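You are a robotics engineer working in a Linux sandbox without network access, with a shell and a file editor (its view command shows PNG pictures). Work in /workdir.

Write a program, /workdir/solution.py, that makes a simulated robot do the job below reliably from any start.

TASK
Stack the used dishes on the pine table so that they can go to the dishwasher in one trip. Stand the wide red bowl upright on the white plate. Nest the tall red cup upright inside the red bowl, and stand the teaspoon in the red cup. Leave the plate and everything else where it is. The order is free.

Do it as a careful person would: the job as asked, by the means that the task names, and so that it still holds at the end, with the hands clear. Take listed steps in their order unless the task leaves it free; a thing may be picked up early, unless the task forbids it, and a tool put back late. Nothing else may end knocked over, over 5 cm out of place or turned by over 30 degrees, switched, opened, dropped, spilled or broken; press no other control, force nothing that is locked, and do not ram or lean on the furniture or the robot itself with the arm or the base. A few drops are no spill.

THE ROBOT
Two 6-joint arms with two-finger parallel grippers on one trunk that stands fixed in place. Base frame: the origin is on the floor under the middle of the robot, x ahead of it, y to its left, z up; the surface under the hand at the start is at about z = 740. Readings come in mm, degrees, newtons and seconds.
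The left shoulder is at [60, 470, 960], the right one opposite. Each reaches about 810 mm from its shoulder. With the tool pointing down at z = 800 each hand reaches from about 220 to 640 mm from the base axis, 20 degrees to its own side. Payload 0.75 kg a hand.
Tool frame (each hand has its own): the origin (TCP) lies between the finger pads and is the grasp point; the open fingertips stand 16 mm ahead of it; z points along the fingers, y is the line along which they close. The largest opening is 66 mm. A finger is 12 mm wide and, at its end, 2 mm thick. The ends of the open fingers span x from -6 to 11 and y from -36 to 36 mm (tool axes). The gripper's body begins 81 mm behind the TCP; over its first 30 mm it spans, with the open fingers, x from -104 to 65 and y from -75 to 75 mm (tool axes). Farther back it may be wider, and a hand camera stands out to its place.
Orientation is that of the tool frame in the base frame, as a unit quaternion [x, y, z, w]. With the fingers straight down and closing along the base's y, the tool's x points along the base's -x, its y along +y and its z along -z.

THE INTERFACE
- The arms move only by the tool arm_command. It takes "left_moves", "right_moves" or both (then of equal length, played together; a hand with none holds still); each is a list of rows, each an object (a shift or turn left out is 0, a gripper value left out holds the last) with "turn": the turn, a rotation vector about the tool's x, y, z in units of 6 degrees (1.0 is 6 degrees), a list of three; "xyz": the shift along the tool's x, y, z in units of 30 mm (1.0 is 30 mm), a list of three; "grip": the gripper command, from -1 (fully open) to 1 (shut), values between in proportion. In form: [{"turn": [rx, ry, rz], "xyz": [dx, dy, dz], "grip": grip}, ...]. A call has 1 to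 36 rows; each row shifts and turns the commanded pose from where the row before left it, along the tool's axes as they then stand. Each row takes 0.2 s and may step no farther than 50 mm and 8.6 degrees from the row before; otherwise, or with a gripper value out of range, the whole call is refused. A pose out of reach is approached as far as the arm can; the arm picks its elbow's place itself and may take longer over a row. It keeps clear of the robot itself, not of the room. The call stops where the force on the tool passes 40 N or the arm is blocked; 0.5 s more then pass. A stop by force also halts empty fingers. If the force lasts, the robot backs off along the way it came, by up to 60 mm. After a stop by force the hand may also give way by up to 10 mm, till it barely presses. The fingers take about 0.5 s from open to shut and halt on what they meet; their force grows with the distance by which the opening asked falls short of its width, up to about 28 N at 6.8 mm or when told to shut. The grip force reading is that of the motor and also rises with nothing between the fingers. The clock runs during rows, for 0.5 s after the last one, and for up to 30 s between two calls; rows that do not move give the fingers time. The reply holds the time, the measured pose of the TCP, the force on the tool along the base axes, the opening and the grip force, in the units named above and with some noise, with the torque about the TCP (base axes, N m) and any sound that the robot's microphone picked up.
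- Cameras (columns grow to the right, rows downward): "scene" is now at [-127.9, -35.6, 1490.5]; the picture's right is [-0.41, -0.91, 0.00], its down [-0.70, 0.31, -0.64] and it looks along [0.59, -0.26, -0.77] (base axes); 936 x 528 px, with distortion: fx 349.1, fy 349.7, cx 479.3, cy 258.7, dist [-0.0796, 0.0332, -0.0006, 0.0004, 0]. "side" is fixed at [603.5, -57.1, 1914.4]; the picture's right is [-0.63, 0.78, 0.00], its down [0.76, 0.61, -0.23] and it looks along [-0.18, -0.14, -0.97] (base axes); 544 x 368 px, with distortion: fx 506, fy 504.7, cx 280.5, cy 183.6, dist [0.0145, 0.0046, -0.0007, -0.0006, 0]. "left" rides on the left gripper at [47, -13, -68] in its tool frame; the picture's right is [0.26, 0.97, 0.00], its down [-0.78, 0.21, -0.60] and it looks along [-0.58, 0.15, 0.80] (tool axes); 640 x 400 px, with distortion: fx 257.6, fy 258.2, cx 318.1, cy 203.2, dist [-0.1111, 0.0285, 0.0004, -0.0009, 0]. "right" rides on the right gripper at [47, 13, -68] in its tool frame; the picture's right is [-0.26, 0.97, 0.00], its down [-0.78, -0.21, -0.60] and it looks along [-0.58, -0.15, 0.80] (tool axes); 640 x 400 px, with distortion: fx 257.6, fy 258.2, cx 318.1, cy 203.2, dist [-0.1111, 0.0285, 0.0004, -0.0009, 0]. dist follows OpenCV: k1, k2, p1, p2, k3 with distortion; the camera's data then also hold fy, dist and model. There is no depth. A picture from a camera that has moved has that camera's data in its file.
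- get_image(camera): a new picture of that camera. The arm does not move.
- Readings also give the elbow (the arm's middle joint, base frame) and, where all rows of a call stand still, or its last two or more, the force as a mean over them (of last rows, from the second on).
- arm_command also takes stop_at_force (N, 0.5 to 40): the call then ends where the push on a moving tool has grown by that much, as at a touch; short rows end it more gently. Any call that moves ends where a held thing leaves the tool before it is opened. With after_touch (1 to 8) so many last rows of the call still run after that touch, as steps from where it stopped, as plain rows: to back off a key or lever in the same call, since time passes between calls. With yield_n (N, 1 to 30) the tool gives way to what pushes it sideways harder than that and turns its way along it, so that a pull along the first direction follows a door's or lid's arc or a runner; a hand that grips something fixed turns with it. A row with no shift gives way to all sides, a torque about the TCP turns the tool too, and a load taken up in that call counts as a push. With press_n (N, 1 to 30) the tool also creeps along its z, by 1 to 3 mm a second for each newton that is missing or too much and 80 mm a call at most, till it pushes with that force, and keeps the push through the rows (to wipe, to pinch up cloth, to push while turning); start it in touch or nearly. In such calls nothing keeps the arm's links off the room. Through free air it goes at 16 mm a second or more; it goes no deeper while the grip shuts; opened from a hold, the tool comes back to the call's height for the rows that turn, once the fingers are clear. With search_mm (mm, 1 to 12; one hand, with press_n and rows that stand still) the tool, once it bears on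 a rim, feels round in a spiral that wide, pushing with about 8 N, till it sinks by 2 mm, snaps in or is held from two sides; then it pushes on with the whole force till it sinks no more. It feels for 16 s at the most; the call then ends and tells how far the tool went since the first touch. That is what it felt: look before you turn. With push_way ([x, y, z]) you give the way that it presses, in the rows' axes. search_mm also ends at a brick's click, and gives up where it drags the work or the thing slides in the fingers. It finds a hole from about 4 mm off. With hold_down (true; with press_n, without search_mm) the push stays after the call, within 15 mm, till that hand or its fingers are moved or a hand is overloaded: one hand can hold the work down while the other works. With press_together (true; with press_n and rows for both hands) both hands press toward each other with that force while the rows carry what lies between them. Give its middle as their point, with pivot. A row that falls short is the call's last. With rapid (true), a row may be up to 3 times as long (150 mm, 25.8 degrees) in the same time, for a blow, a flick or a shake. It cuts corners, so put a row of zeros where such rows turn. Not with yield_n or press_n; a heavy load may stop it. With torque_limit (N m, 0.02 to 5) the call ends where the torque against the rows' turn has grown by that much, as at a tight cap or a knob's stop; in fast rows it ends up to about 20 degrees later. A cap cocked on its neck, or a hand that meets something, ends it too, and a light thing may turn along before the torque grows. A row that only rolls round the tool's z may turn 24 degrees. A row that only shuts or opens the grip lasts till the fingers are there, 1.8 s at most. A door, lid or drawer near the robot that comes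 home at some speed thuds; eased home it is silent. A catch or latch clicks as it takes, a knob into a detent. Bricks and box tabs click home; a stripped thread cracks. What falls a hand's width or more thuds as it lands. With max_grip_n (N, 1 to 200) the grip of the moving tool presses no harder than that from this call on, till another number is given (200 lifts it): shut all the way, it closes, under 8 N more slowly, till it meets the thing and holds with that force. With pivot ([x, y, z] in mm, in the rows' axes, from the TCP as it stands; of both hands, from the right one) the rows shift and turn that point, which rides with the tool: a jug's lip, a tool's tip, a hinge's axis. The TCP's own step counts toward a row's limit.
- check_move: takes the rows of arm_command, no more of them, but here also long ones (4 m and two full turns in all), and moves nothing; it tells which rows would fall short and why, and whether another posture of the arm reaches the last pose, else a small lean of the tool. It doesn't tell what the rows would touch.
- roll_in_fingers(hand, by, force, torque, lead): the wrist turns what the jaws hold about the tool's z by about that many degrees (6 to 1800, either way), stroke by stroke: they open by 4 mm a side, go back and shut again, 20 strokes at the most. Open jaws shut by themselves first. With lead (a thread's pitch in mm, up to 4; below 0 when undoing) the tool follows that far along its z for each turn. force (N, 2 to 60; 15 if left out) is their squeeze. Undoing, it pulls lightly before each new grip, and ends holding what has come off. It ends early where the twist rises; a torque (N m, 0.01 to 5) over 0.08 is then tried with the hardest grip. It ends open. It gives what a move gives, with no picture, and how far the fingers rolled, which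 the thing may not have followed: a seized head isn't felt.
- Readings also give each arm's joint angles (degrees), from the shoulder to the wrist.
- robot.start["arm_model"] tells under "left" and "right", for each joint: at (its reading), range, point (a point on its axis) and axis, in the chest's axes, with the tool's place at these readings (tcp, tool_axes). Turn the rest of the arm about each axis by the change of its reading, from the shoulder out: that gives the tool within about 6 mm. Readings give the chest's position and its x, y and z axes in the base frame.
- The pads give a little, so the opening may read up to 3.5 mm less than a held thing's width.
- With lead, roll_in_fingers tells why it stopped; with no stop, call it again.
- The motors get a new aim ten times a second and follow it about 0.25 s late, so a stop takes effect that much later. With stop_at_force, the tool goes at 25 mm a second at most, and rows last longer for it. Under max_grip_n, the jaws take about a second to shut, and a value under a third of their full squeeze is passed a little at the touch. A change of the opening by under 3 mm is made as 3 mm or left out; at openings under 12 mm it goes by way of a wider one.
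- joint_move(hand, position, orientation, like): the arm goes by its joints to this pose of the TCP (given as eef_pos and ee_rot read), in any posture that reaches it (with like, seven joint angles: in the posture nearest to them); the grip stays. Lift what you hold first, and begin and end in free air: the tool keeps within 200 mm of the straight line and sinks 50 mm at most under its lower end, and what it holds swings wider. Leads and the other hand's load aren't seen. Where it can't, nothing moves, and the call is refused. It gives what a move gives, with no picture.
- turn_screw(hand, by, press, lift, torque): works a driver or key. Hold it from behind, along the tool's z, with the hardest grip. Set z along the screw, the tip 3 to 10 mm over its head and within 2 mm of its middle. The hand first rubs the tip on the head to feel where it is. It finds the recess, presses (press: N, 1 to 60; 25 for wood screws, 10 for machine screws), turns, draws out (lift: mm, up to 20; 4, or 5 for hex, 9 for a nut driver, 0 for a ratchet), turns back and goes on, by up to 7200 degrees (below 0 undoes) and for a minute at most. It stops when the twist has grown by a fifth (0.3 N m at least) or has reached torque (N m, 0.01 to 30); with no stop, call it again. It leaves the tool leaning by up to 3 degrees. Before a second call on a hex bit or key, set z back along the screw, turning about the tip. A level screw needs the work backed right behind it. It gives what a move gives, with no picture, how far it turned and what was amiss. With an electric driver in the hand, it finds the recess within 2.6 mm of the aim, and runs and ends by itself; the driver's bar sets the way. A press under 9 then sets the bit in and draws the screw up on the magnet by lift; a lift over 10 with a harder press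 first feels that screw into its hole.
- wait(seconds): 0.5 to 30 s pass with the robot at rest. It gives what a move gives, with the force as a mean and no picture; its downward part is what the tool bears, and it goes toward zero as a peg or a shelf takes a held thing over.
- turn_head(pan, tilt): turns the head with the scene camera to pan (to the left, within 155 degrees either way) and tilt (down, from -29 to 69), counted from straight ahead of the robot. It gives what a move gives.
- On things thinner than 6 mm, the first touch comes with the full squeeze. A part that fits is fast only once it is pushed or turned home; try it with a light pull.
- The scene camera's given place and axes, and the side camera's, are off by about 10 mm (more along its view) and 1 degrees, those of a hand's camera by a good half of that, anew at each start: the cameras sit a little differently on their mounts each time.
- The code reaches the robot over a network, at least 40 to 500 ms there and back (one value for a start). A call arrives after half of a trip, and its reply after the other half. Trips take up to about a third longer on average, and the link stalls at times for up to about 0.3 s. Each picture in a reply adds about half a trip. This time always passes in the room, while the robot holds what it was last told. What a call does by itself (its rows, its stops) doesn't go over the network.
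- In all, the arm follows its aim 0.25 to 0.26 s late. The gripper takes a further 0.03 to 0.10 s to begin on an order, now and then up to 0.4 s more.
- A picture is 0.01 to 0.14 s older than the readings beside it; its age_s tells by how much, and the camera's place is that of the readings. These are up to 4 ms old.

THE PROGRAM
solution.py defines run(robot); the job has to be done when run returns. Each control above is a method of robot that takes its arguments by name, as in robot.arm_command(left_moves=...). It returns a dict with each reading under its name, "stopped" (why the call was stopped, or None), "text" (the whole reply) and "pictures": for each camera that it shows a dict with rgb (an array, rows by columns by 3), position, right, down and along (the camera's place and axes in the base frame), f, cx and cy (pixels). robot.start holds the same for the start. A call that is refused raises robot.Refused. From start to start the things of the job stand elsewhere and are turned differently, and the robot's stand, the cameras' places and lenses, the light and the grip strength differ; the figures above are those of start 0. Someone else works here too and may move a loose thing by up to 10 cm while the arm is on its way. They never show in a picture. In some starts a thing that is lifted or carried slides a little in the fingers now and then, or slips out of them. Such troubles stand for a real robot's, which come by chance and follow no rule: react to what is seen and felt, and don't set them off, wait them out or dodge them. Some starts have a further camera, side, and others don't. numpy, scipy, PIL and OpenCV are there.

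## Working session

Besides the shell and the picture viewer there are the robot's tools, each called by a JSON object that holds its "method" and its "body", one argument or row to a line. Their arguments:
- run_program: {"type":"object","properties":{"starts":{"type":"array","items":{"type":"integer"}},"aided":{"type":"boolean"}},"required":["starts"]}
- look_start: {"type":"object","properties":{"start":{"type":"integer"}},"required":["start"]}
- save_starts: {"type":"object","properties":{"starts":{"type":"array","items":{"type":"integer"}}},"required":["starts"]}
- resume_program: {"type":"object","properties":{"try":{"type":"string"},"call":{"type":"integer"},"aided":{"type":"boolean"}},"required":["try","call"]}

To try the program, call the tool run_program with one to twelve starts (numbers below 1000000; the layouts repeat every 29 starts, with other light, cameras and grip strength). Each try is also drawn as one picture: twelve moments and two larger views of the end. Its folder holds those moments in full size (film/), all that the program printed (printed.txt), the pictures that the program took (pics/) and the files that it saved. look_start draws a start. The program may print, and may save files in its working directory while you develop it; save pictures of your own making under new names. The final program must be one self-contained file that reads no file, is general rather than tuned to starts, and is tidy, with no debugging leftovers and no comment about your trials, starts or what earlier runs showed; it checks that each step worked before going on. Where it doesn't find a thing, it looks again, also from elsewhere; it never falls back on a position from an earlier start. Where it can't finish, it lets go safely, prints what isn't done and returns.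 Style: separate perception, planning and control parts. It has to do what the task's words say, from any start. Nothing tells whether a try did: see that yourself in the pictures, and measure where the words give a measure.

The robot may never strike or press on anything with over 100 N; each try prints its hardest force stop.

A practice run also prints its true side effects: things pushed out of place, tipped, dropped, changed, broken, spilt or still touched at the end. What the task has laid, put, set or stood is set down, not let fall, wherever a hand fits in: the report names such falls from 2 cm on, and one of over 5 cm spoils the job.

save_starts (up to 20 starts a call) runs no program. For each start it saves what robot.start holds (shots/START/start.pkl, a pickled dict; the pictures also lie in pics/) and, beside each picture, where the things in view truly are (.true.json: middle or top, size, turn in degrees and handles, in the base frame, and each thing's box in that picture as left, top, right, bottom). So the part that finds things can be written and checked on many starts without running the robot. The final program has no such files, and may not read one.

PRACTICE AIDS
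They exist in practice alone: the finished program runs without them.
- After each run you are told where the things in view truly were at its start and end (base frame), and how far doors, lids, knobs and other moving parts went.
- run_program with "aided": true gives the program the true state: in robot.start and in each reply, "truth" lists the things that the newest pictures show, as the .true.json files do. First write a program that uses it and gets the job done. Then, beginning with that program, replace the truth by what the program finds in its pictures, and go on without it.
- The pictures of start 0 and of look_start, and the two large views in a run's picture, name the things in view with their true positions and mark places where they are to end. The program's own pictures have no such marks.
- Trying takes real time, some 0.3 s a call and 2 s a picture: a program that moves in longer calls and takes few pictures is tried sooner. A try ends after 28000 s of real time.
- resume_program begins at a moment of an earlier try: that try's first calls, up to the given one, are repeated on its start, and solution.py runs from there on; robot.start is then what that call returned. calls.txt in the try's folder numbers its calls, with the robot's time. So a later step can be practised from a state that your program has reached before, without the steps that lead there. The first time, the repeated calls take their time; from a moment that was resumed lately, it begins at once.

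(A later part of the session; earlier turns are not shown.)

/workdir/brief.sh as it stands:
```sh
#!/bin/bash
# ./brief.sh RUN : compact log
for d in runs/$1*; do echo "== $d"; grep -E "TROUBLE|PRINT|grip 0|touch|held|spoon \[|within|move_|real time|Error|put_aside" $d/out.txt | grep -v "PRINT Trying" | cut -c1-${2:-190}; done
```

```bash
cd /workdir && cp solution.py good_021_dev.py && ./brief.sh 021 200 | cut -c1-200; grep -B12 -A3 "TROUBLE" runs/021_start100/out.txt | cut -c1-200
```

```text
== runs/021_start100
[  33.4] move_dish bowl
[  56.7]    right grip 0 -> 3.1 32.8 [ 611.9 -221.9  807.4] F [10.8, 4.7, 0.0]
[  60.0] TROUBLE the right hand holds nothing
[  68.2] move_dish bowl
[  93.3]    right grip 0 -> 2.0 32.5 [ 379.3 -501.1  825.8] F [4.2, -2.5, -1.4]
[ 116.1]    touch [426.5 -21.8 820.1] [1.1, 0.8, 10.0] tips 804.2
[ 134.4] move_dish cup
[ 151.9]    right grip 0 -> 6.2 32.8 [ 319.5 -184.2  864.9] F [-1.5, -1.1, 5.5]
[ 199.6] move_dish cup
[ 219.2]    left grip 0 -> 6.2 32.9 [483.8  10.8 895.1] F [-3.6, 3.6, 3.2]
[ 247.8]    spoon ['s65', 'l66', 'r67'] 0.86 [587.5 213.6 747. ] yaw -54 z 742
[ 247.8] move_spoon
[ 257.9]    spoon ['l68'] 0.66 [590.3 212.8 747. ] yaw -54 z 742
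[ 257.9]    spoon ['l68'] 0.46 [576.  232.6 747. ] yaw 129 z 742
[ 263.3]    spoon ['l69'] 0.55 [588.8 215.6 747. ] yaw -54 z 742
[ 269.2]    touch [559.4 257.7 759.6] [-8.1, 2.1, 10.3] tips 742.0
[ 271.4]    left grip 0 -> 7.6 32.8 [559.9 259.1 759.9] F [0.8, -0.3, 2.2]
[ 287.4]    held ['s70', 'r72'] 0.49 [ 480.    -5.7 1031.2] yaw -35 z 961 change [0.  9.5 0. ] hold [25.8  0.   1.9]
[ 293.5]    held ['s73', 'r75'] 0.49 [ 476.3   -3.6 1015.3] yaw 133 z 945 change [ 0. 10.  0.] hold [26.2  0.5  1.6]
[ 340.8]    within ['r80'] 0.28 off axis 11
[ 340.8] PRINT Done: the bowl is on the plate, the cup in the bowl and the spoon in the cup.
[ 340.8] real time 395 pictures 81
== runs/021_start116
[  29.8] move_dish bowl
[  48.2]    right grip 0 -> 3.2 33.5 [ 530.1 -153.8  812.4] F [-9.4, -4.3, 4.6]
[  68.0]    touch [ 355.6 -358.   824.3] [1.4, -1.0, 6.9] tips 807.9
[  82.1] move_dish cup
[  99.1]    right grip 0 -> 3.5 32.3 [ 556.3 -303.   862.5] F [5.1, 2.0, 7.1]
[ 134.7]    spoon ['s45', 'l46', 'r47'] 0.85 [265.5 -47.  747. ] yaw -169 z 742
[ 134.7] move_spoon
[ 148.2]    spoon ['r48'] 0.50 [269. -49. 747.] yaw -169 z 742
[ 148.2]    spoon ['r48'] 0.31 [273.2 -50.8 747. ] yaw 17 z 742
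[ 153.6]    spoon ['r49'] 0.52 [273.5 -48.5 747. ] yaw -168 z 742
[ 158.0]    touch [271.7 -48.4 755.4] [-7.1, -11.3, 11.7] tips 737.6
[ 160.1]    right grip 0 -> 5.5 33.3 [271.6 -47.9 755.4] F [-1.4, -3.7, 6.5]
[ 171.9]    touch [290.9   0.5 755.5] [-2.7, -5.8, 12.0] tips 737.7
[ 184.4]    spoon ['s50', 'l51', 'r52'] 1.24 [288.    7.7 747. ] yaw 119 z 742
[ 184.4] move_spoon
[ 194.3]    spoon ['r53'] 0.41 [293.3  -3.5 747. ] yaw 119 z 742
[ 194.3]    spoon ['r53'] 0.31 [292.3  -4.8 747. ] yaw -72 z 742
[ 197.9]    spoon ['r54'] 0.27 [291.8  -2.5 747. ] yaw 118 z 742
[ 202.3]    touch [318.1 -49.6 756. ] [-4.9, -8.1, 14.6] tips 738.4
[ 204.4]    right grip 0 -> 8.1 33.5 [318.8 -49.3 756.1] F [-0.9, -2.7, 5.0]
[ 213.8]    held ['s55', 'l56'] 0.58 [ 339.  -316.8  998.7] yaw 156 z 930 change [0.  2.  0.5] hold [14.6 -0.   2.1]
[ 247.1]    within ['r62'] 0.41 off axis 4
[ 247.1] PRINT Done: the bowl is on the plate, the cup in the bowl and the spoon in the cup.
[ 247.1] real time 292 pictures 63
[  48.8]       r pace10 at [ 611.4 -219.4  811.4] off [-2.8 -0.  -1.1] 0.6deg F [-18.7, -7.7, 3.9] w 44.0
[  49.7]       r pace10 at [ 615.3 -218.5  813.2] off [1.1 0.9 0.6] 0.2deg F [-19.7, -8.9, 3.1] w 44.0
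[  49.7]    fit ['s12', 'r13'] L  | plate [471.4   4.5 739.9] t0.3 124/136 | bowl [ 661.6 -196.4  739.7] t0.2 179/208 | cup [ 353.2 -187.7  740.4] t0.2 138/140
[  52.2]       r pace10 at [ 615.4 -217.2  813.2] off [1.9 2.7 0.6] 0.2deg F [6.2, 3.2, 3.9] w 44.0
[  53.1]       r pace10 at [ 613.1 -217.8  809.8] off [-0.5  2.1 -2.9] 0.2deg F [8.8, 4.7, 2.5] w 44.0
[  54.1]       r pace10 at [ 612.1 -220.1  807.6] off [-1.5 -0.2 -5. ] 0.5deg F [12.8, 5.7, 0.7] w 44.0
[  55.0]       r pace10 at [ 612.  -221.4  807. ] off [-1.5 -1.6 -5.7] 0.4deg F [11.8, 5.2, -1.6] w 44.0
[  56.7]    right grip 0 -> 3.1 32.8 [ 611.9 -221.9  807.4] F [10.8, 4.7, 0.0]
[  57.9]       r pace10 at [ 607.9 -224.8  808.5] off [ -4.   -2.9 -18.9] 1.5deg F [15.1, 5.9, -8.2] w 3.1
[  59.0]       r pace10 at [ 607.4 -224.4  818.5] off [-4.4 -2.5 -8.9] 1.4deg F [-2.5, 0.0, -10.4] w 3.1
[  60.0]       r pace10 at [ 609.6 -222.9  826. ] off [-2.3 -1.  -1.4] 0.6deg F [-2.6, 0.3, -8.8] w 4.8
[  60.0] seat_dish bowl
[  60.0] TROUBLE the right hand holds nothing
[  60.0] PRINT Trying again: the right hand holds nothing
[  60.0] withdraw
[  64.2]       r pace36 at [ 321.9 -434.6 1086.6] off [ 3.8  0.4 -0.8] 0.7deg F [11.7, 0.7, 5.4] w 3.1
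```

View /workdir/runs/021_start100/film.png

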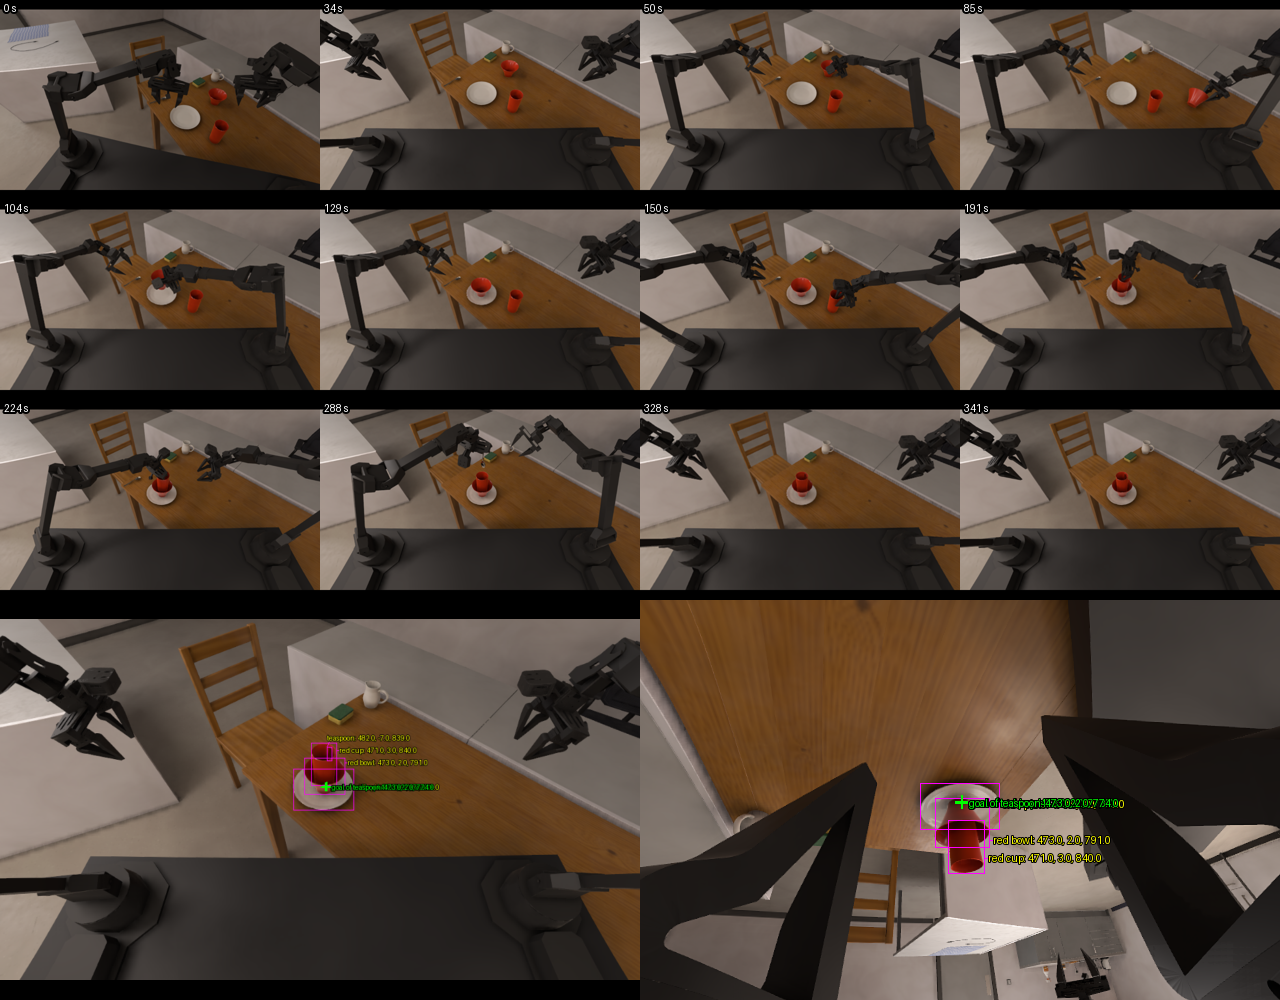

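```bash
cd /workdir; ls; wc -l src/*.py
```

```text
__pycache__
brief.sh
build.sh
calib.py
calib2.py
calib3.py
calib_poses.pkl
closeups.pkl
e1.py
e2.py
e3.py
ed.py
good_021_dev.py
lib.py
lst.py
mont.py
pics
runs
shots
show.py
solution.py
src
src_bak_012
src_bak_014
src_bak_017
src_bak_019
start0
t1.py
t10.py
t11.py
t12.py
t13.py
t14.py
t15.py
t16.py
t17.py
t18.py
t19.py
t2.py
t20.py
t21.py
t22.py
t23.py
t24.py
t25.py
t26.py
t27.py
t28.py
t29.py
t3.py
t30.py
t4.py
t5.py
t6.py
t7.py
t8.py
t9.py
v
    70 src/base0.py
    70 src/dev.py
    29 src/exp1.py
    29 src/exp2.py
    27 src/exp3.py
    18 src/exp4.py
   344 src/p1_geometry.py
   633 src/p2_perception.py
   353 src/p3_planning.py
   169 src/p4_control.py
   423 src/p5_job.py
    82 src/vis0.py
    14 src/x1.py
    30 src/x2.py
    32 src/x3.py
    20 src/x4.py
    54 src/x5.py
  2397 total
```

```bash
cd /workdir; cat src/p1_*.py src/p2_*.py
```

```text
"""Stack the dishes: the bowl on the plate, the cup in the bowl, the teaspoon in the cup.

Parts: geometry and models, perception, planning, control, and the job itself.
Units are mm and degrees; poses are 4 x 4 matrices in the base frame.
"""
from dataclasses import dataclass, field, replace
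from itertools import product

import cv2
import numpy as np
from scipy.spatial import cKDTree
from scipy.spatial.transform import Rotation

# ======================================================================================
# Geometry and models
# ======================================================================================

X, Y, Z = np.eye(3)
SIDES = ("left", "right")
TABLE_Z = 740.0
PLATFORM_TOP, PLATFORM_FRONT = 833.0, 192.0  # the slab that the arms stand on
TRUNK_FRONT = 25.0


class Trouble(Exception):
    """A step did not work; the job looks again and tries anew."""


def other_side(side):
    return SIDES[1 - SIDES.index(side)]


def unit(v):
    return v / np.maximum(np.linalg.norm(v, axis=-1, keepdims=True), 1e-9)


def grid(*axes):
    """All combinations of the values on the axes, one to a row."""
    return np.stack(np.meshgrid(*axes, indexing="ij"), -1).reshape(-1, len(axes)).astype(float)


def span(half, step):
    return np.arange(-half, half + step / 2, step)


def shift(offset):
    offset = np.asarray(offset, float)
    pose = np.tile(np.eye(4), offset.shape[:-1] + (1, 1))
    pose[..., :3, 3] = offset
    return pose


def spin(rotvec):
    """The pose that turns by a rotation vector."""
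    rotvec = np.asarray(rotvec, float)
    pose = shift(np.zeros(rotvec.shape))
    matrices = Rotation.from_rotvec(np.nan_to_num(rotvec).reshape(-1, 3), degrees=True).as_matrix()
    pose[..., :3, :3] = matrices.reshape(rotvec.shape + (3,))
    return pose


def turn(axis, angle):
    return spin(np.asarray(angle, float)[..., None] * axis)


def rotvec_of(pose):
    return Rotation.from_matrix(pose[..., :3, :3]).as_rotvec(degrees=True)


def inverse(pose):
    back = shift(np.zeros(pose.shape[:-2] + (3,)))
    back[..., :3, :3] = np.swapaxes(pose[..., :3, :3], -1, -2)
    return back @ shift(-pose[..., :3, 3])


def carry(pose, points):
    """Points (n, 3) given in the frames of the poses, in the base frame."""
    return points @ np.swapaxes(pose[..., :3, :3], -1, -2) + pose[..., None, :3, 3]


def twist_about(point, twist):
    """The motion that turns by twist[:3] about the point and shifts by twist[3:]."""
    return shift(point + twist[3:]) @ spin(twist[:3]) @ shift(-point)


def blend(start, end, parts):
    """Poses on the straight way from one pose to another."""
    parts = np.asarray(parts, float)[:, None]
    poses = start @ spin(parts * rotvec_of(inverse(start) @ end))
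    poses[:, :3, 3] = start[:3, 3] + parts * (end[:3, 3] - start[:3, 3])
    return poses


def resample(rows, marks, at):
    """Interpolate the rows, which belong to the marks, at other marks."""
    return np.stack([np.interp(at, marks, column) for column in np.transpose(rows)], -1)


def angle_between(a, b):
    return np.degrees(np.arccos(np.clip(np.sum(unit(a) * unit(b), -1), -1, 1)))


def upright_to(axis):
    """The least turn that takes z to the axis."""
    return spin(unit(np.cross(Z, axis) + 1e-7 * X) * np.asarray(angle_between(axis, Z))[..., None])


def as_balls(points, radius=0.0):
    return np.concatenate([points, np.broadcast_to(radius, points.shape[:-1])[..., None]], -1)


def circle(radius, height, count):
    a = np.arange(count) * 2 * np.pi / count
    return np.c_[radius * np.cos(a), radius * np.sin(a), np.full(count, float(height))]


@dataclass(frozen=True)
class Shape:
    """A dish as a thin shell of revolution about z, with its foot at z = 0."""

    name: str
    colour: str
    heights: tuple
    radii: tuple
    floor_radius: float
    floor_height: float

    @property
    def height(self):
        return self.heights[-1]

    @property
    def rim(self):
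        return self.radii[-1]

    def radius(self, z):
        return np.interp(z, self.heights, self.radii)

    def slope(self, z):
        return (self.radius(z + 1) - self.radius(z - 1)) / 2

    def skin(self, scale=1.0):
        """Points spread over the wall."""
        levels = np.linspace(3, self.height - 1, 6)
        return np.concatenate([circle(self.radius(z) * scale, z, 16) for z in levels])

    def distance(self, points):
        """Distance from points in the dish's frame to its wall or floor."""
        z, r = points[..., 2], np.hypot(points[..., 0], points[..., 1])
        beyond = np.maximum(np.maximum(z - self.height, -z), 0)
        wall = np.hypot(beyond, r - self.radius(z) + WALL / 2) - WALL / 2
        floor = np.hypot(np.maximum(r - self.floor_radius, 0),
                         np.maximum(np.maximum(z - self.floor_height, -z), 0))
        return np.minimum(wall, floor)


WALL = 2.5
PLATE = Shape("plate", "white", (0, 7, 20), (60, 70, 99.7), 62, 6.5)
BOWL = Shape("bowl", "red", (0, 6, 15, 25, 40, 55, 72, 89),
             (28, 29.7, 31.2, 34.2, 40.3, 46.4, 53.9, 63.1), 26.3, 8)
CUP = Shape("cup", "red", (0, 6, 40, 75, 110, 146), (28.4, 31.5, 32.7, 33.5, 34.3, 35.5), 28.4, 7)
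SUPPORT = {BOWL: PLATE, CUP: BOWL}
SEAT = {BOWL: 6.5, CUP: 19.0}  # height of a dish's foot over the foot of its support
PLAY = {BOWL: 20.0, CUP: 10.0}  # how far from the middle of its support a dish may stand


@dataclass
class Dish:
    """A dish, and how sure its pose is: across (mm), in height (mm) and in tilt (degrees)."""

    shape: Shape
    pose: np.ndarray
    doubt: tuple = (30.0, 0.3, 0.1)

    @property
    def foot(self):
        return self.pose[:3, 3]

    @property
    def tilt(self):
        return angle_between(self.pose[:3, 2], Z)

    def local(self, points):
        return (points - self.foot) @ self.pose[:3, :3]

    def moved_from(self, pose):
        """How far the foot or the rim lies from where it would in another pose."""
        axis = np.array([0 * Z, self.shape.height * Z])
        return np.linalg.norm(carry(self.pose, axis) - carry(pose, axis), axis=1).max()


# The spoon's frame has its origin under the handle's end, x toward its bowl and z up.
# Its cross-sections are: x, half its width, z.
SPOON = np.array([[0, 3.5, 2.5], [10, 4.7, 2], [22, 4.8, 2.3], [50, 3.9, 7.2], [86, 2.4, 13], [96, 4, 11.5],
                  [103, 10, 10.5], [111, 13.6, 10], [119, 14.5, 10], [127, 12.8, 10], [135, 8, 10], [140, 2, 10]])
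SPOON_TIP = SPOON[-1] * [1, 0, 1]
SPOON_MIDDLE = np.array([70.0, 0, 0])


def spoon_points():
    """Points along both edges of the spoon."""
    return np.r_[SPOON, SPOON * [1, -1, 1]]


# The hand in the tool frame. A finger's cross-sections are: z, least x, greatest x, thickness.
FULL_OPENING = 66.0
FINGER = np.array([[16, -1, 9, 2], [0, -4, 13, 7], [-20, -10, 18, 14], [-40, -21, 27, 24],
                   [-60, -28, 28, 27]], float)
FINGER_OUTLINE = np.array([[-6, 0, -14], [-0.7, 0, 16], [8.9, 0, 16], [8.9, 1.6, 16], [16.3, 11, -14]])
PAD_X = 4.0
PINCH = np.array([PAD_X, 0, 14])  # where the fingertips hold the spoon
HAND_BALLS = np.array(
    [[0, y, -88, 27] for y in (-58, -30, 0, 30, 58)]
    + [[50, y, -78, 17] for y in (-13, 13)]
    + [[-88, 0, -113, 32], [-50, 0, -115, 25], [0, 0, -125, 38], [0, 0, -165, 40], [0, 0, -200, 42]],
    float)


def finger_points(opening, step=5.0):
    """Points along the edges of both fingers."""
    z = np.arange(16, -61, -step)
    low, high, thick = (np.interp(-z, -FINGER[:, 0], FINGER[:, k]) for k in (1, 2, 3))
    return np.concatenate([np.c_[x, sign * (opening / 2 + y), z]
                           for x in (low, high) for y in (0 * z, thick) for sign in (-1, 1)])


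class Kinematics:
    """A six-joint arm with a roll, pitch, roll wrist. All methods take batches."""

    JOINTS = [0, 1, 3, 4, 5, 6]  # the third of the seven readings is a fixed joint
    LINK_TO_TOOL = turn(Y, 90)

    def __init__(self, model, chest):
        points, axes = np.array(model["point"]), np.array(model["axis"])
        self.shoulder = points[1] + chest
        upper = points[3] - points[1]
        self.upper = np.linalg.norm(upper)
        self.fore = np.linalg.norm(points[5] - points[3])
        self.hand = np.linalg.norm(model["tcp"] - points[5])
        self.sense = np.sign(axes[0][2])
        self.crank = np.degrees(np.arcsin(unit(upper) @ np.cross(axes[1], Z))) - model["at"][1]
        self.low, self.high = np.array(model["range"])[self.JOINTS].T

    def frames(self, q):
        """The frame after each joint, with x along the link, and last the tool's."""
        waist = shift(self.shoulder) @ turn(Z, self.sense * q[..., 0])
        upper = waist @ turn(Y, q[..., 1] + self.crank - 90)
        fore = upper @ shift(self.upper * X) @ turn(Y, q[..., 2] - self.crank)
        rolled = fore @ shift(self.fore * X) @ turn(X, self.sense * q[..., 3])
        pitched = rolled @ turn(Y, q[..., 4])
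        hand = pitched @ turn(X, self.sense * q[..., 5])
        return waist, upper, fore, rolled, pitched, hand, hand @ shift(self.hand * X) @ self.LINK_TO_TOOL

    def forward(self, q):
        return self.frames(q)[-1]

    def links(self, q):
        """Balls that cover the upper arm and the forearm."""
        _, upper, fore, *_ = self.frames(q)
        parts = np.linspace(0.15, 1, 6)[:, None] * X
        return as_balls(np.concatenate([carry(upper, parts * self.upper), carry(fore, parts * self.fore)], -2), 48.0)

    def twists(self, q, point):
        """For each joint, the turn and the shift of the point that one degree gives (6 x 6)."""
        columns = []
        for frame, axis in zip(self.frames(q), (Z * self.sense, Y, Y, X * self.sense, Y, X * self.sense)):
            axis = frame[:3, :3] @ axis
            columns.append(np.r_[axis, np.radians(np.cross(axis, point - frame[:3, 3]))])
        return np.array(columns).T

    def solve(self, pose):
        """Joint angles for a pose of the tool, elbow up and wrist bent down; NaN out of reach."""
        wrist = pose[..., :3, 3] - self.hand * pose[..., :3, 2] - self.shoulder
        reach = np.linalg.norm(wrist, axis=-1)
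        reach = np.where((reach < self.upper + self.fore) & (reach > 100), reach, np.nan)
        waist = np.degrees(np.arctan2(wrist[..., 1], wrist[..., 0]))
        lift = np.arccos((self.upper**2 + reach**2 - self.fore**2) / (2 * self.upper * reach))
        bend = np.arccos((reach**2 - self.upper**2 - self.fore**2) / (2 * self.upper * self.fore))
        shoulder = 90 - np.degrees(np.arcsin(wrist[..., 2] / reach) + lift) - self.crank
        elbow = np.degrees(bend) + self.crank
        rest = turn(Y, 90 - shoulder - elbow) @ turn(Z, -waist) @ pose @ inverse(self.LINK_TO_TOOL)
        pitch = np.degrees(np.arccos(np.clip(rest[..., 0, 0], -1, 1)))
        roll = np.degrees(np.arctan2(rest[..., 1, 0], -rest[..., 2, 0]))
        twist = np.degrees(np.arctan2(rest[..., 0, 1], rest[..., 0, 2]))
        return np.stack([self.sense * waist, shoulder, elbow, self.sense * roll, pitch, self.sense * twist], -1)


@dataclass
class Load:
    """A thing in a hand: a dish's shape, or None for the spoon, and the tool's pose in its frame."""

    side: str
    shape: Shape
    grip: np.ndarray

    def points(self, tool):
        """Points that the thing takes up, for poses of the tool; the spoon may also swing down."""
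        if self.shape:
            return carry(tool @ inverse(self.grip), self.shape.skin())
        overhang = SPOON_TIP[0] - 2 * carry(self.grip, PINCH[None])[0, 0]
        plumb = carry(tool, PINCH[None]) - np.linspace(0, 1.2 * max(overhang, 0), 5)[:, None] * Z
        plumb[..., 2] = np.maximum(plumb[..., 2], TABLE_Z + 40)
        return np.concatenate([carry(tool @ inverse(self.grip), spoon_points()), plumb], -2)


@dataclass
class Scene:
    """What is known to be on the table."""

    dishes: dict = field(default_factory=dict)  # Shape -> Dish
    spoon: np.ndarray = None  # its pose, if it has been found
    clutter: cKDTree = None  # points that fill the other things
    spots: np.ndarray = None  # points on the table, well inside its edge

    def seat(self, shape):
        """Where a dish's foot belongs."""
        return self.dishes[SUPPORT[shape]].foot + SEAT[shape] * Z

    def seated(self, shape):
        """Whether a dish stands upright in the middle of its support."""
        if shape not in self.dishes or SUPPORT[shape] not in self.dishes:
            return False
        dish = self.dishes[shape]
        miss = dish.foot - self.seat(shape)
        return np.hypot(*miss[:2]) < PLAY[shape] and abs(miss[2]) < 9 and dish.tilt < 7

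    def rests_in(self, shape, other):
        """Whether one dish is in or over another."""
        return np.hypot(*self.dishes[other].local(self.dishes[shape].foot)[:2]) < other.rim

    def without(self, *shapes):
        return replace(self, dishes={shape: dish for shape, dish in self.dishes.items() if shape not in shapes})

    def clearance(self, balls):
        """Least distance from balls (..., n, 4) to the platform and the things on the table."""
        points = np.nan_to_num(balls[..., :3])
        gaps = np.hypot(np.maximum(points[..., 0] - PLATFORM_FRONT, 0), np.maximum(points[..., 2] - PLATFORM_TOP, 0))
        for dish in self.dishes.values():
            gaps = np.minimum(gaps, dish.shape.distance(dish.local(points)))
        if self.clutter is not None:
            gaps = np.minimum(gaps, self.clutter.query(points, distance_upper_bound=100)[0])
        return (gaps - balls[..., 3]).min(-1)


# ======================================================================================
# Perception
# ======================================================================================

def ramp(value, zero, one):
    return np.clip((value - zero) / (one - zero), 0, 1).astype(np.float32)


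class View:
    """A picture, its camera, and for each pixel how much it looks like each material."""

    def __init__(self, camera, picture, joints=None):
        self.camera, self.joints = camera, joints
        self.image = np.asarray(picture["rgb"], np.float32)
        self.size = np.array(self.image.shape[1::-1])
        axes = np.array([picture["right"], picture["down"], picture["along"]]).T
        self.given = shift(picture["position"]) @ spin(Rotation.from_matrix(axes).as_rotvec(degrees=True))
        self.pose = self.given
        self.focus = np.array([picture["f"], picture.get("fy", picture["f"])], float)
        self.centre = np.array([picture["cx"], picture["cy"]], float)
        self.lens = np.array(picture.get("dist", np.zeros(5)), float)
        self.maps = self._materials()
        self.maps["robot"] = self.maps["dark"]

    def _materials(self):
        r, g, b = cv2.GaussianBlur(self.image, (0, 0), 0.7).transpose(2, 0, 1)
        pine = (r > 50) & (g > 0.5 * r) & (g < 0.78 * r) & (b < 0.5 * r)
        level = 110.0
        if pine.sum() > 2000:  # the table top sets the white balance and the exposure
            g = g * 0.65 / np.median(g[pine] / r[pine])
< truncated lines 375-699 >
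...ts = np.zeros((len(dishes), 2))
                for (i, j), edges in matches.items():
                    world = carry(fitted[j].pose, edges.points)
                    pixels = views[i].project(world)
                    error = np.sum((pixels - edges.pixels) * edges.normals, 1)
                    gain = np.stack([np.sum((views[i].project(world + 0.1 * axis) - pixels) * edges.normals, 1)
                                     for axis in (X, Y, Z)], 1) / 0.1
                    rows = -np.c_[np.radians(np.cross(world - views[i].eye, gain)), gain] @ slopes[i]
                    rows[:, first_dish + 6 * j:first_dish + 6 * j + 6] = \
                        np.c_[np.radians(np.cross(world - fitted[j].foot, gain)), gain]
                    noise = np.hypot(0.15 * reach, 0.4 * np.linalg.norm(gain, axis=1))
                    weight = 0.25 / (noise**2 + error**2 / 4)
                    normal += rows.T @ (rows * weight[:, None])
                    pull -= rows.T @ (error * weight)
                    counts[j] += np.sum(np.abs(error) < 3 * noise), edges.expected
                guess = guess + np.linalg.solve(normal, pull)
                slopes, fitted = arrange()

        surprise = (guess - mean) @ prior @ (guess - mean)
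        if learn and counts[:, 0].sum() > 0.75 * counts[:, 1].sum() and surprise < 60:
            self.state = guess[:known]
            self.information = np.linalg.inv(np.linalg.inv(normal)[:known, :known])
        return fitted, counts


def agreement(views, shape, others, poses):
    """The likeness of a dish in each of the poses, summed over the views."""
    return sum(likeness(view, evidence(view, shape, others), shape, poses) for view in views)


def resting(shape, pose):
    """A guess at a dish that is in no hand; on the table its height and tilt are sure."""
    return Dish(shape, pose) if pose[2, 3] < TABLE_Z + 2 else Dish(shape, pose, (30, 5, 5))


def guess_dish(views, shape, found, last):
    """The likeliest place of a dish: where it was, on its support, or anywhere on the table."""
    poses = shift(grid(np.arange(200, 900, 10), span(650, 10), [TABLE_Z]))
    bonus = np.zeros(len(poses))
    support = found.get(SUPPORT.get(shape))
    if support is not None:
        apart = np.linalg.norm(poses[:, :3, 3] - support.foot, axis=1) > support.shape.rim + shape.radii[0] - 10
        seats = shift(support.foot + grid(span(30, 6), span(30, 6), [SEAT[shape]]))
        poses, bonus = np.r_[poses[apart], seats], np.r_[bonus[apart], np.full(len(seats), 0.05)]
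    if last is not None:
        poses, bonus = np.r_[poses, [last.pose]], np.r_[bonus, 0.35]
    scores = agreement(views, shape, list(found.values()), poses) + bonus
    best = poses[np.argmax(scores)]
    return resting(shape, best) if scores.max() > 0.3 else None


def tumbled_guesses(views, shape, others):
    """A few likely poses of a dish that may lean or lie in any way."""
    layers = [evidence(view, shape, others) for view in views]

    def poses(rows):
        """From the place of the middle and the turn about x and y."""
        return shift(rows[:, :3]) @ spin(np.c_[rows[:, 3:], 0 * rows[:, 0]]) @ shift(-shape.height / 2 * Z)

    def score(rows):
        trials = poses(rows)
        sunk = np.maximum(TABLE_Z - carry(trials, shape.skin())[..., 2].min(1), 0)
        return sum(likeness(view, layer, shape, trials) for view, layer in zip(views, layers)) - 0.02 * sunk

    middles = grid(np.arange(200, 900, 16), span(650, 16), TABLE_Z + np.arange(35, 260, 16))
    red = sum(sample(evidence(view, shape, [], 2.0), view.project(middles)) for view in views)
    middles = middles[np.argsort(-red)[:min(np.sum(red > max(0.6 * red.max(), 0.5)), 700)]]
    if not len(middles):
        return []
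    tilts = grid(span(110, 22), span(110, 22))
    trials = [np.c_[middles, np.tile(tilt, (len(middles), 1))] for tilt in tilts[np.linalg.norm(tilts, axis=1) < 115]]
    rows = np.array([rows[np.argmax(score(rows))] for rows in trials])
    guesses = []
    for row in rows[np.argsort(-score(rows))]:
        if len(guesses) < 4 and all(angle_between(poses(row[None])[0, :3, 2], guess.pose[:3, 2]) > 40 for guess in guesses):
            guesses.append(Dish(shape, poses(climb(score, row, [6, 6, 6, 7, 7], 2)[0][None])[0], (15, 15, 15)))
    return guesses


def confirmed(rig, views, guesses, learn):
    """The guessed dishes whose outlines fit, by their shapes, each with its share of matching points."""
    fitted, counts = rig.fit(views, guesses, learn) if guesses else ([], [])
    return {dish.shape: (dish, matched / expected) for dish, (matched, expected) in zip(fitted, counts)
            if matched > max(0.6 * expected, 15)}


def find_dishes(rig, views, last, held=None, needed=()):
    """The dishes that the views show, given where they were and which one is in a hand.

    A needed dish that its colour does not give away is tried where it was, then in any other pose.
    """
    guesses = {held.shape: held} if held else {}
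    for shape in (PLATE, BOWL, CUP):
        dish = guesses.get(shape) or guess_dish(views, shape, guesses, last.get(shape))
        if dish is not None:
            guesses[shape] = dish
    found = {shape: dish for shape, (dish, _) in confirmed(rig, views, list(guesses.values()), True).items()}
    for shape in [shape for shape in (PLATE, BOWL, CUP) if shape in needed and shape not in found]:
        others = list(found.values())

        def fits(guesses):
            return list(filter(None, (confirmed(rig, views, others + [guess], False).get(shape) for guess in guesses)))

        in_hand = held is not None and shape is held.shape
        options = fits([resting(shape, last[shape].pose)] if shape in last and not in_hand else [])
        if not options and shape is not PLATE:
            options = fits(tumbled_guesses(views, shape, others))
        if options:
            found[shape] = max(options, key=lambda fit: fit[1])[0]
    return {shape: dish if held and shape is held.shape else replace(dish, pose=shift(dish.foot) @ upright_to(dish.pose[:3, 2]))
            for shape, dish in found.items()}


# ---- The table and the other things on it --------------------------------------------

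FLOOR_PLAN = grid(np.arange(170, 1000, 10), span(800, 10), [TABLE_Z]).reshape(83, -1, 3)


def witnesses(views, points, dishes):
    """For each point: how many views show bare wood behind it, and how many something unknown."""
    votes = np.zeros((2,) + points.shape[:-1])
    for view in views:
        known = np.max([view.maps["robot"], view.maps["red"]] + [view.silhouette(dish, 8) for dish in dishes], 0)
        pixels = view.project(points)
        wood = sample(view.maps["wood"], pixels) > 0.5
        votes += wood, ~wood & (sample(known, pixels) < 0.3) & view.shows(pixels)
    return votes


def find_table(wood, unknown):
    """For each cell of the floor plan, how far it lies inside the table's edge."""
    bare = cv2.morphologyEx(((wood >= 3) & (wood > 2 * unknown)).astype(np.uint8), cv2.MORPH_OPEN, np.ones((5, 5)))
    outlines, _ = cv2.findContours(bare, cv2.RETR_EXTERNAL, cv2.CHAIN_APPROX_SIMPLE)
    if not outlines:
        raise Trouble("the table is not in view")
    table = cv2.fillConvexPoly(0 * bare, cv2.convexHull(max(outlines, key=cv2.contourArea)), 1)
    return 10 * cv2.distanceTransform(np.pad(table, 1), cv2.DIST_L2, 5)[1:-1, 1:-1]


def find_clutter(views, table, dishes):
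    """Points that fill the other things on the table: what two views show and none sees through."""
    cells = FLOOR_PLAN + np.arange(20, 121, 10)[:, None, None, None] * Z
    wood, unknown = witnesses(views, cells, dishes)
    filled = ((wood == 0) & (unknown >= 2) & (table > 0)).astype(np.uint8)
    filled = np.array([cv2.morphologyEx(level, cv2.MORPH_OPEN, np.ones((3, 3))) for level in filled])
    filled[2:] = np.cumprod(filled[2:], 0)  # nothing floats
    return cKDTree(cells[filled > 0]) if filled.any() else None


# ---- The spoon: a thin steel thing that differs from the even ground on both sides ---

def spoon_likeness(view, poses, margin):
    """How well a spoon in each of the poses agrees with a view; margin (mm) is the slack allowed."""
    x = np.r_[2:96:6, 100:139:4]
    half, z = resample(SPOON[:, 1:], SPOON[:, 0], x).T
    seen = inverse(view.pose) @ poses
    centres = carry(seen, np.c_[x, 0 * x, z])
    pixels = view.pixels(centres)
    along = unit(pixels[..., -1:, :] - pixels[..., :1, :])
    across = along[..., ::-1] * [1, -1]
    scale = view.focus[0] / np.maximum(centres[..., 2:], 1)
    width = np.abs(np.sum((view.pixels(carry(seen, np.c_[x, half, z])) - pixels) * across, -1, keepdims=True))
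    width = np.maximum(width, 0.3 * half[:, None] * scale)

    def tone(at):
        return sample(view.maps["tone"], at)

    def gap(a, b):
        return np.tanh(np.hypot(a[..., 0] - b[..., 0], a[..., 1] - b[..., 1]))

    def ground(edge, outward, scale):
        """The tone just outside an edge, and how even the ground is there."""
        near, far = (tone(edge + outward * ((margin + 3 * k) * scale + 1.5 * (k + 1))) for k in (0, 1))
        return near, ramp(gap(near, far), 0.9, 0.25)

    (left, left_even), (right, right_even) = (ground(pixels + sign * width * across, sign * across, scale) for sign in (-1, 1))
    inner = [tone(pixels + sign * 0.6 * width * across) for sign in (-1, 1)]
    sides = sum(a[..., 2] * np.minimum(gap(a, left), gap(a, right)) for a in inner) / 2 * np.minimum(left_even, right_even)
    tips, tip_scale, outward = pixels[..., [0, -1], :], scale[..., [0, -1], :], along * [[-1], [1]]
    beyond, even = ground(tips + 2 * tip_scale * outward, outward, tip_scale)
    ends = tone(tips)[..., 2] * gap(tone(tips), beyond) * even
    weights = np.concatenate([view.shows(pixels, 6), 1.5 * view.shows(tips, 6)], -1)
    return np.sum(np.concatenate([sides, ends], -1) * weights, -1) / np.maximum(weights.sum(-1), 0.7 * len(x))


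def lying_spoon(rows):
    """Poses of a spoon on the table, from the place of its middle and its heading."""
    rows = np.asarray(rows, float)
    return shift(rows * [1, 1, 0] + TABLE_Z * Z) @ turn(Z, rows[..., 2]) @ shift(-SPOON_MIDDLE)


def lying_likeness(view, poses, margin):
    """The likeness of a spoon on the table; unlike the table's edge, it has wood on both sides."""
    flanks = [sample(view.maps["wood"], view.project(carry(poses, SPOON * [1, sign, 0] + 12 * sign * Y))).mean(-1)
              for sign in (-1, 1)]
    return spoon_likeness(view, poses, margin) * ramp(np.minimum(*flanks), 0.1, 0.35)


def refine_spoon(views, pose, reach, judge=spoon_likeness):
    """The best pose of a spoon that lies on the table within reach (mm, degrees) of the given one, and its likeness."""
    def score(margin):
        return lambda rows: sum(judge(view, lying_spoon(rows), margin) for view in views)

    row = np.r_[carry(pose, SPOON_MIDDLE[None])[0, :2], np.degrees(np.arctan2(pose[1, 0], pose[0, 0]))]
    rows = row + grid(*[span(reach, 3)] * 3)
    row = rows[np.argmax(score(3.0)(rows))]
    for margin, step in ((2.0, 1.5), (0.7, 1.0)):
        row, value = climb(score(margin), row, [step] * 3, 2)
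    return lying_spoon(row), value


def turned_round(pose):
    return pose @ shift(2 * SPOON_MIDDLE) @ turn(Z, 180)


def find_spoon(views, table, refuted=()):
    """The pose of the spoon on the table and its likeness, trying every grey spot in reach as its bowl.

    Refuted poses, where a close look showed no spoon, count for less.
    """
    def trust(poses):
        points = carry(poses, spoon_points())
        near = [np.linalg.norm(points - carry(pose, spoon_points()), axis=-1).max(-1) < 30 for pose in refuted]
        return (points[..., 0].mean(-1) > PLATFORM_FRONT) * 0.7 ** sum(near)

    cells = cv2.resize(FLOOR_PLAN, None, fx=2.5, fy=2.5) + 10 * Z
    inside = cv2.resize(cv2.dilate(table, np.ones((5, 5))), None, fx=2.5, fy=2.5) > 0
    inside &= (cells[..., 0] > PLATFORM_FRONT) & (np.hypot(cells[..., 0], np.abs(cells[..., 1]) - 250) < 850)
    spots = []
    for view in views:
        pixels = view.project(cells)
        grey, wood = sample(view.maps["tone"], pixels)[..., 2], sample(view.maps["wood"], pixels)
        spot = cv2.GaussianBlur(grey, (0, 0), 2) - cv2.GaussianBlur(grey, (0, 0), 6)
        spot *= (spot == cv2.dilate(spot, np.ones((9, 9)))) & (cv2.blur(wood, (25, 25)) > 0.3) & inside
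        spots += list(cells.reshape(-1, 3)[np.argsort(-spot, axis=None)[:15]])
    poses = shift(np.array(spots))[:, None] @ turn(Z, np.arange(0, 360, 3.0)) @ shift([-118, 0, -10])
    scores = [trust(poses) * lying_likeness(view, poses, 5.0) for view in views]
    guesses = {(k, np.argmax(score[k])) for score in (*scores, sum(scores)) for k in np.argsort(-score.max(1))[:3]}
    fits = [refine_spoon(views, poses[guess], 9, lying_likeness) for guess in sorted(guesses)]
    fits += [refine_spoon(views, turned_round(pose), 12, lying_likeness) for pose, _ in sorted(fits, key=lambda fit: -fit[1])[:3]]
    return max(((pose, trust(pose) * score) for pose, score in fits), key=lambda found: found[1])


def find_held_spoon(views, tool, grip, opening):
    """How the tool holds the spoon, which may have swung, slid and rolled since it took the grip."""
    hold = carry(grip, PINCH[None])[0, 0]
    heading = spin(rotvec_of(inverse(grip)))

    def held(rows, roll):
        swing, yaw, slide, sideways, deeper = rows.T
        return shift(PINCH + np.c_[0 * swing, sideways, -deeper]) @ turn(Y, swing) @ heading @ turn(Z, yaw) \
            @ turn(X, roll) @ shift(-np.c_[hold + slide, 0 * slide, np.interp(hold + slide, SPOON[:, 0], SPOON[:, 2])])

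    def score(rows, roll, margin):
        return sum(spoon_likeness(view, tool @ held(rows, roll), margin) for view in views) \
            - np.abs(rows) @ [0.006, 0.008, 0.005, 0.01, 0.005] - 0.02 * np.maximum(rows[:, 2], 0)

    best = grip, 0.0
    trials = grid(span(24, 2), span(10, 2), [-10, -5, 0], [0], [0, 4])
    for roll in (0, 180) if opening > 5 else (90, 270):  # pinched by its edges or by its faces
        start = trials[np.argmax(score(trials, roll, 4.0))]
        row, value = climb(lambda rows: score(rows, roll, 2.0), start, [1, 1, 2, 1, 1], 2)
        best = max(best, (inverse(held(row[None], roll)[0]), value), key=lambda found: found[1])
    return best


def floor_cover(view, cup):
    """How much of the cup's dark floor is covered; a spoon there mirrors the bright wall. None if hidden."""
    floor = grid(span(CUP.floor_radius, 2), span(CUP.floor_radius, 2), [CUP.floor_height])
    floor = floor[np.hypot(*floor[:, :2].T) < CUP.floor_radius - 5]
    eye = cup.local(view.eye)
    at_mouth = floor + (eye - floor) * (CUP.height - CUP.floor_height) / (eye[2] - CUP.floor_height)
    in_sight = np.hypot(*at_mouth[:, :2].T) < CUP.rim - 6
    if in_sight.mean() < 0.6:
        return None
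    red = sample(view.image[..., 0], view.project(carry(cup.pose, floor[in_sight])))
    return np.mean(red > 1.6 * np.percentile(red, 25) + 8)
```

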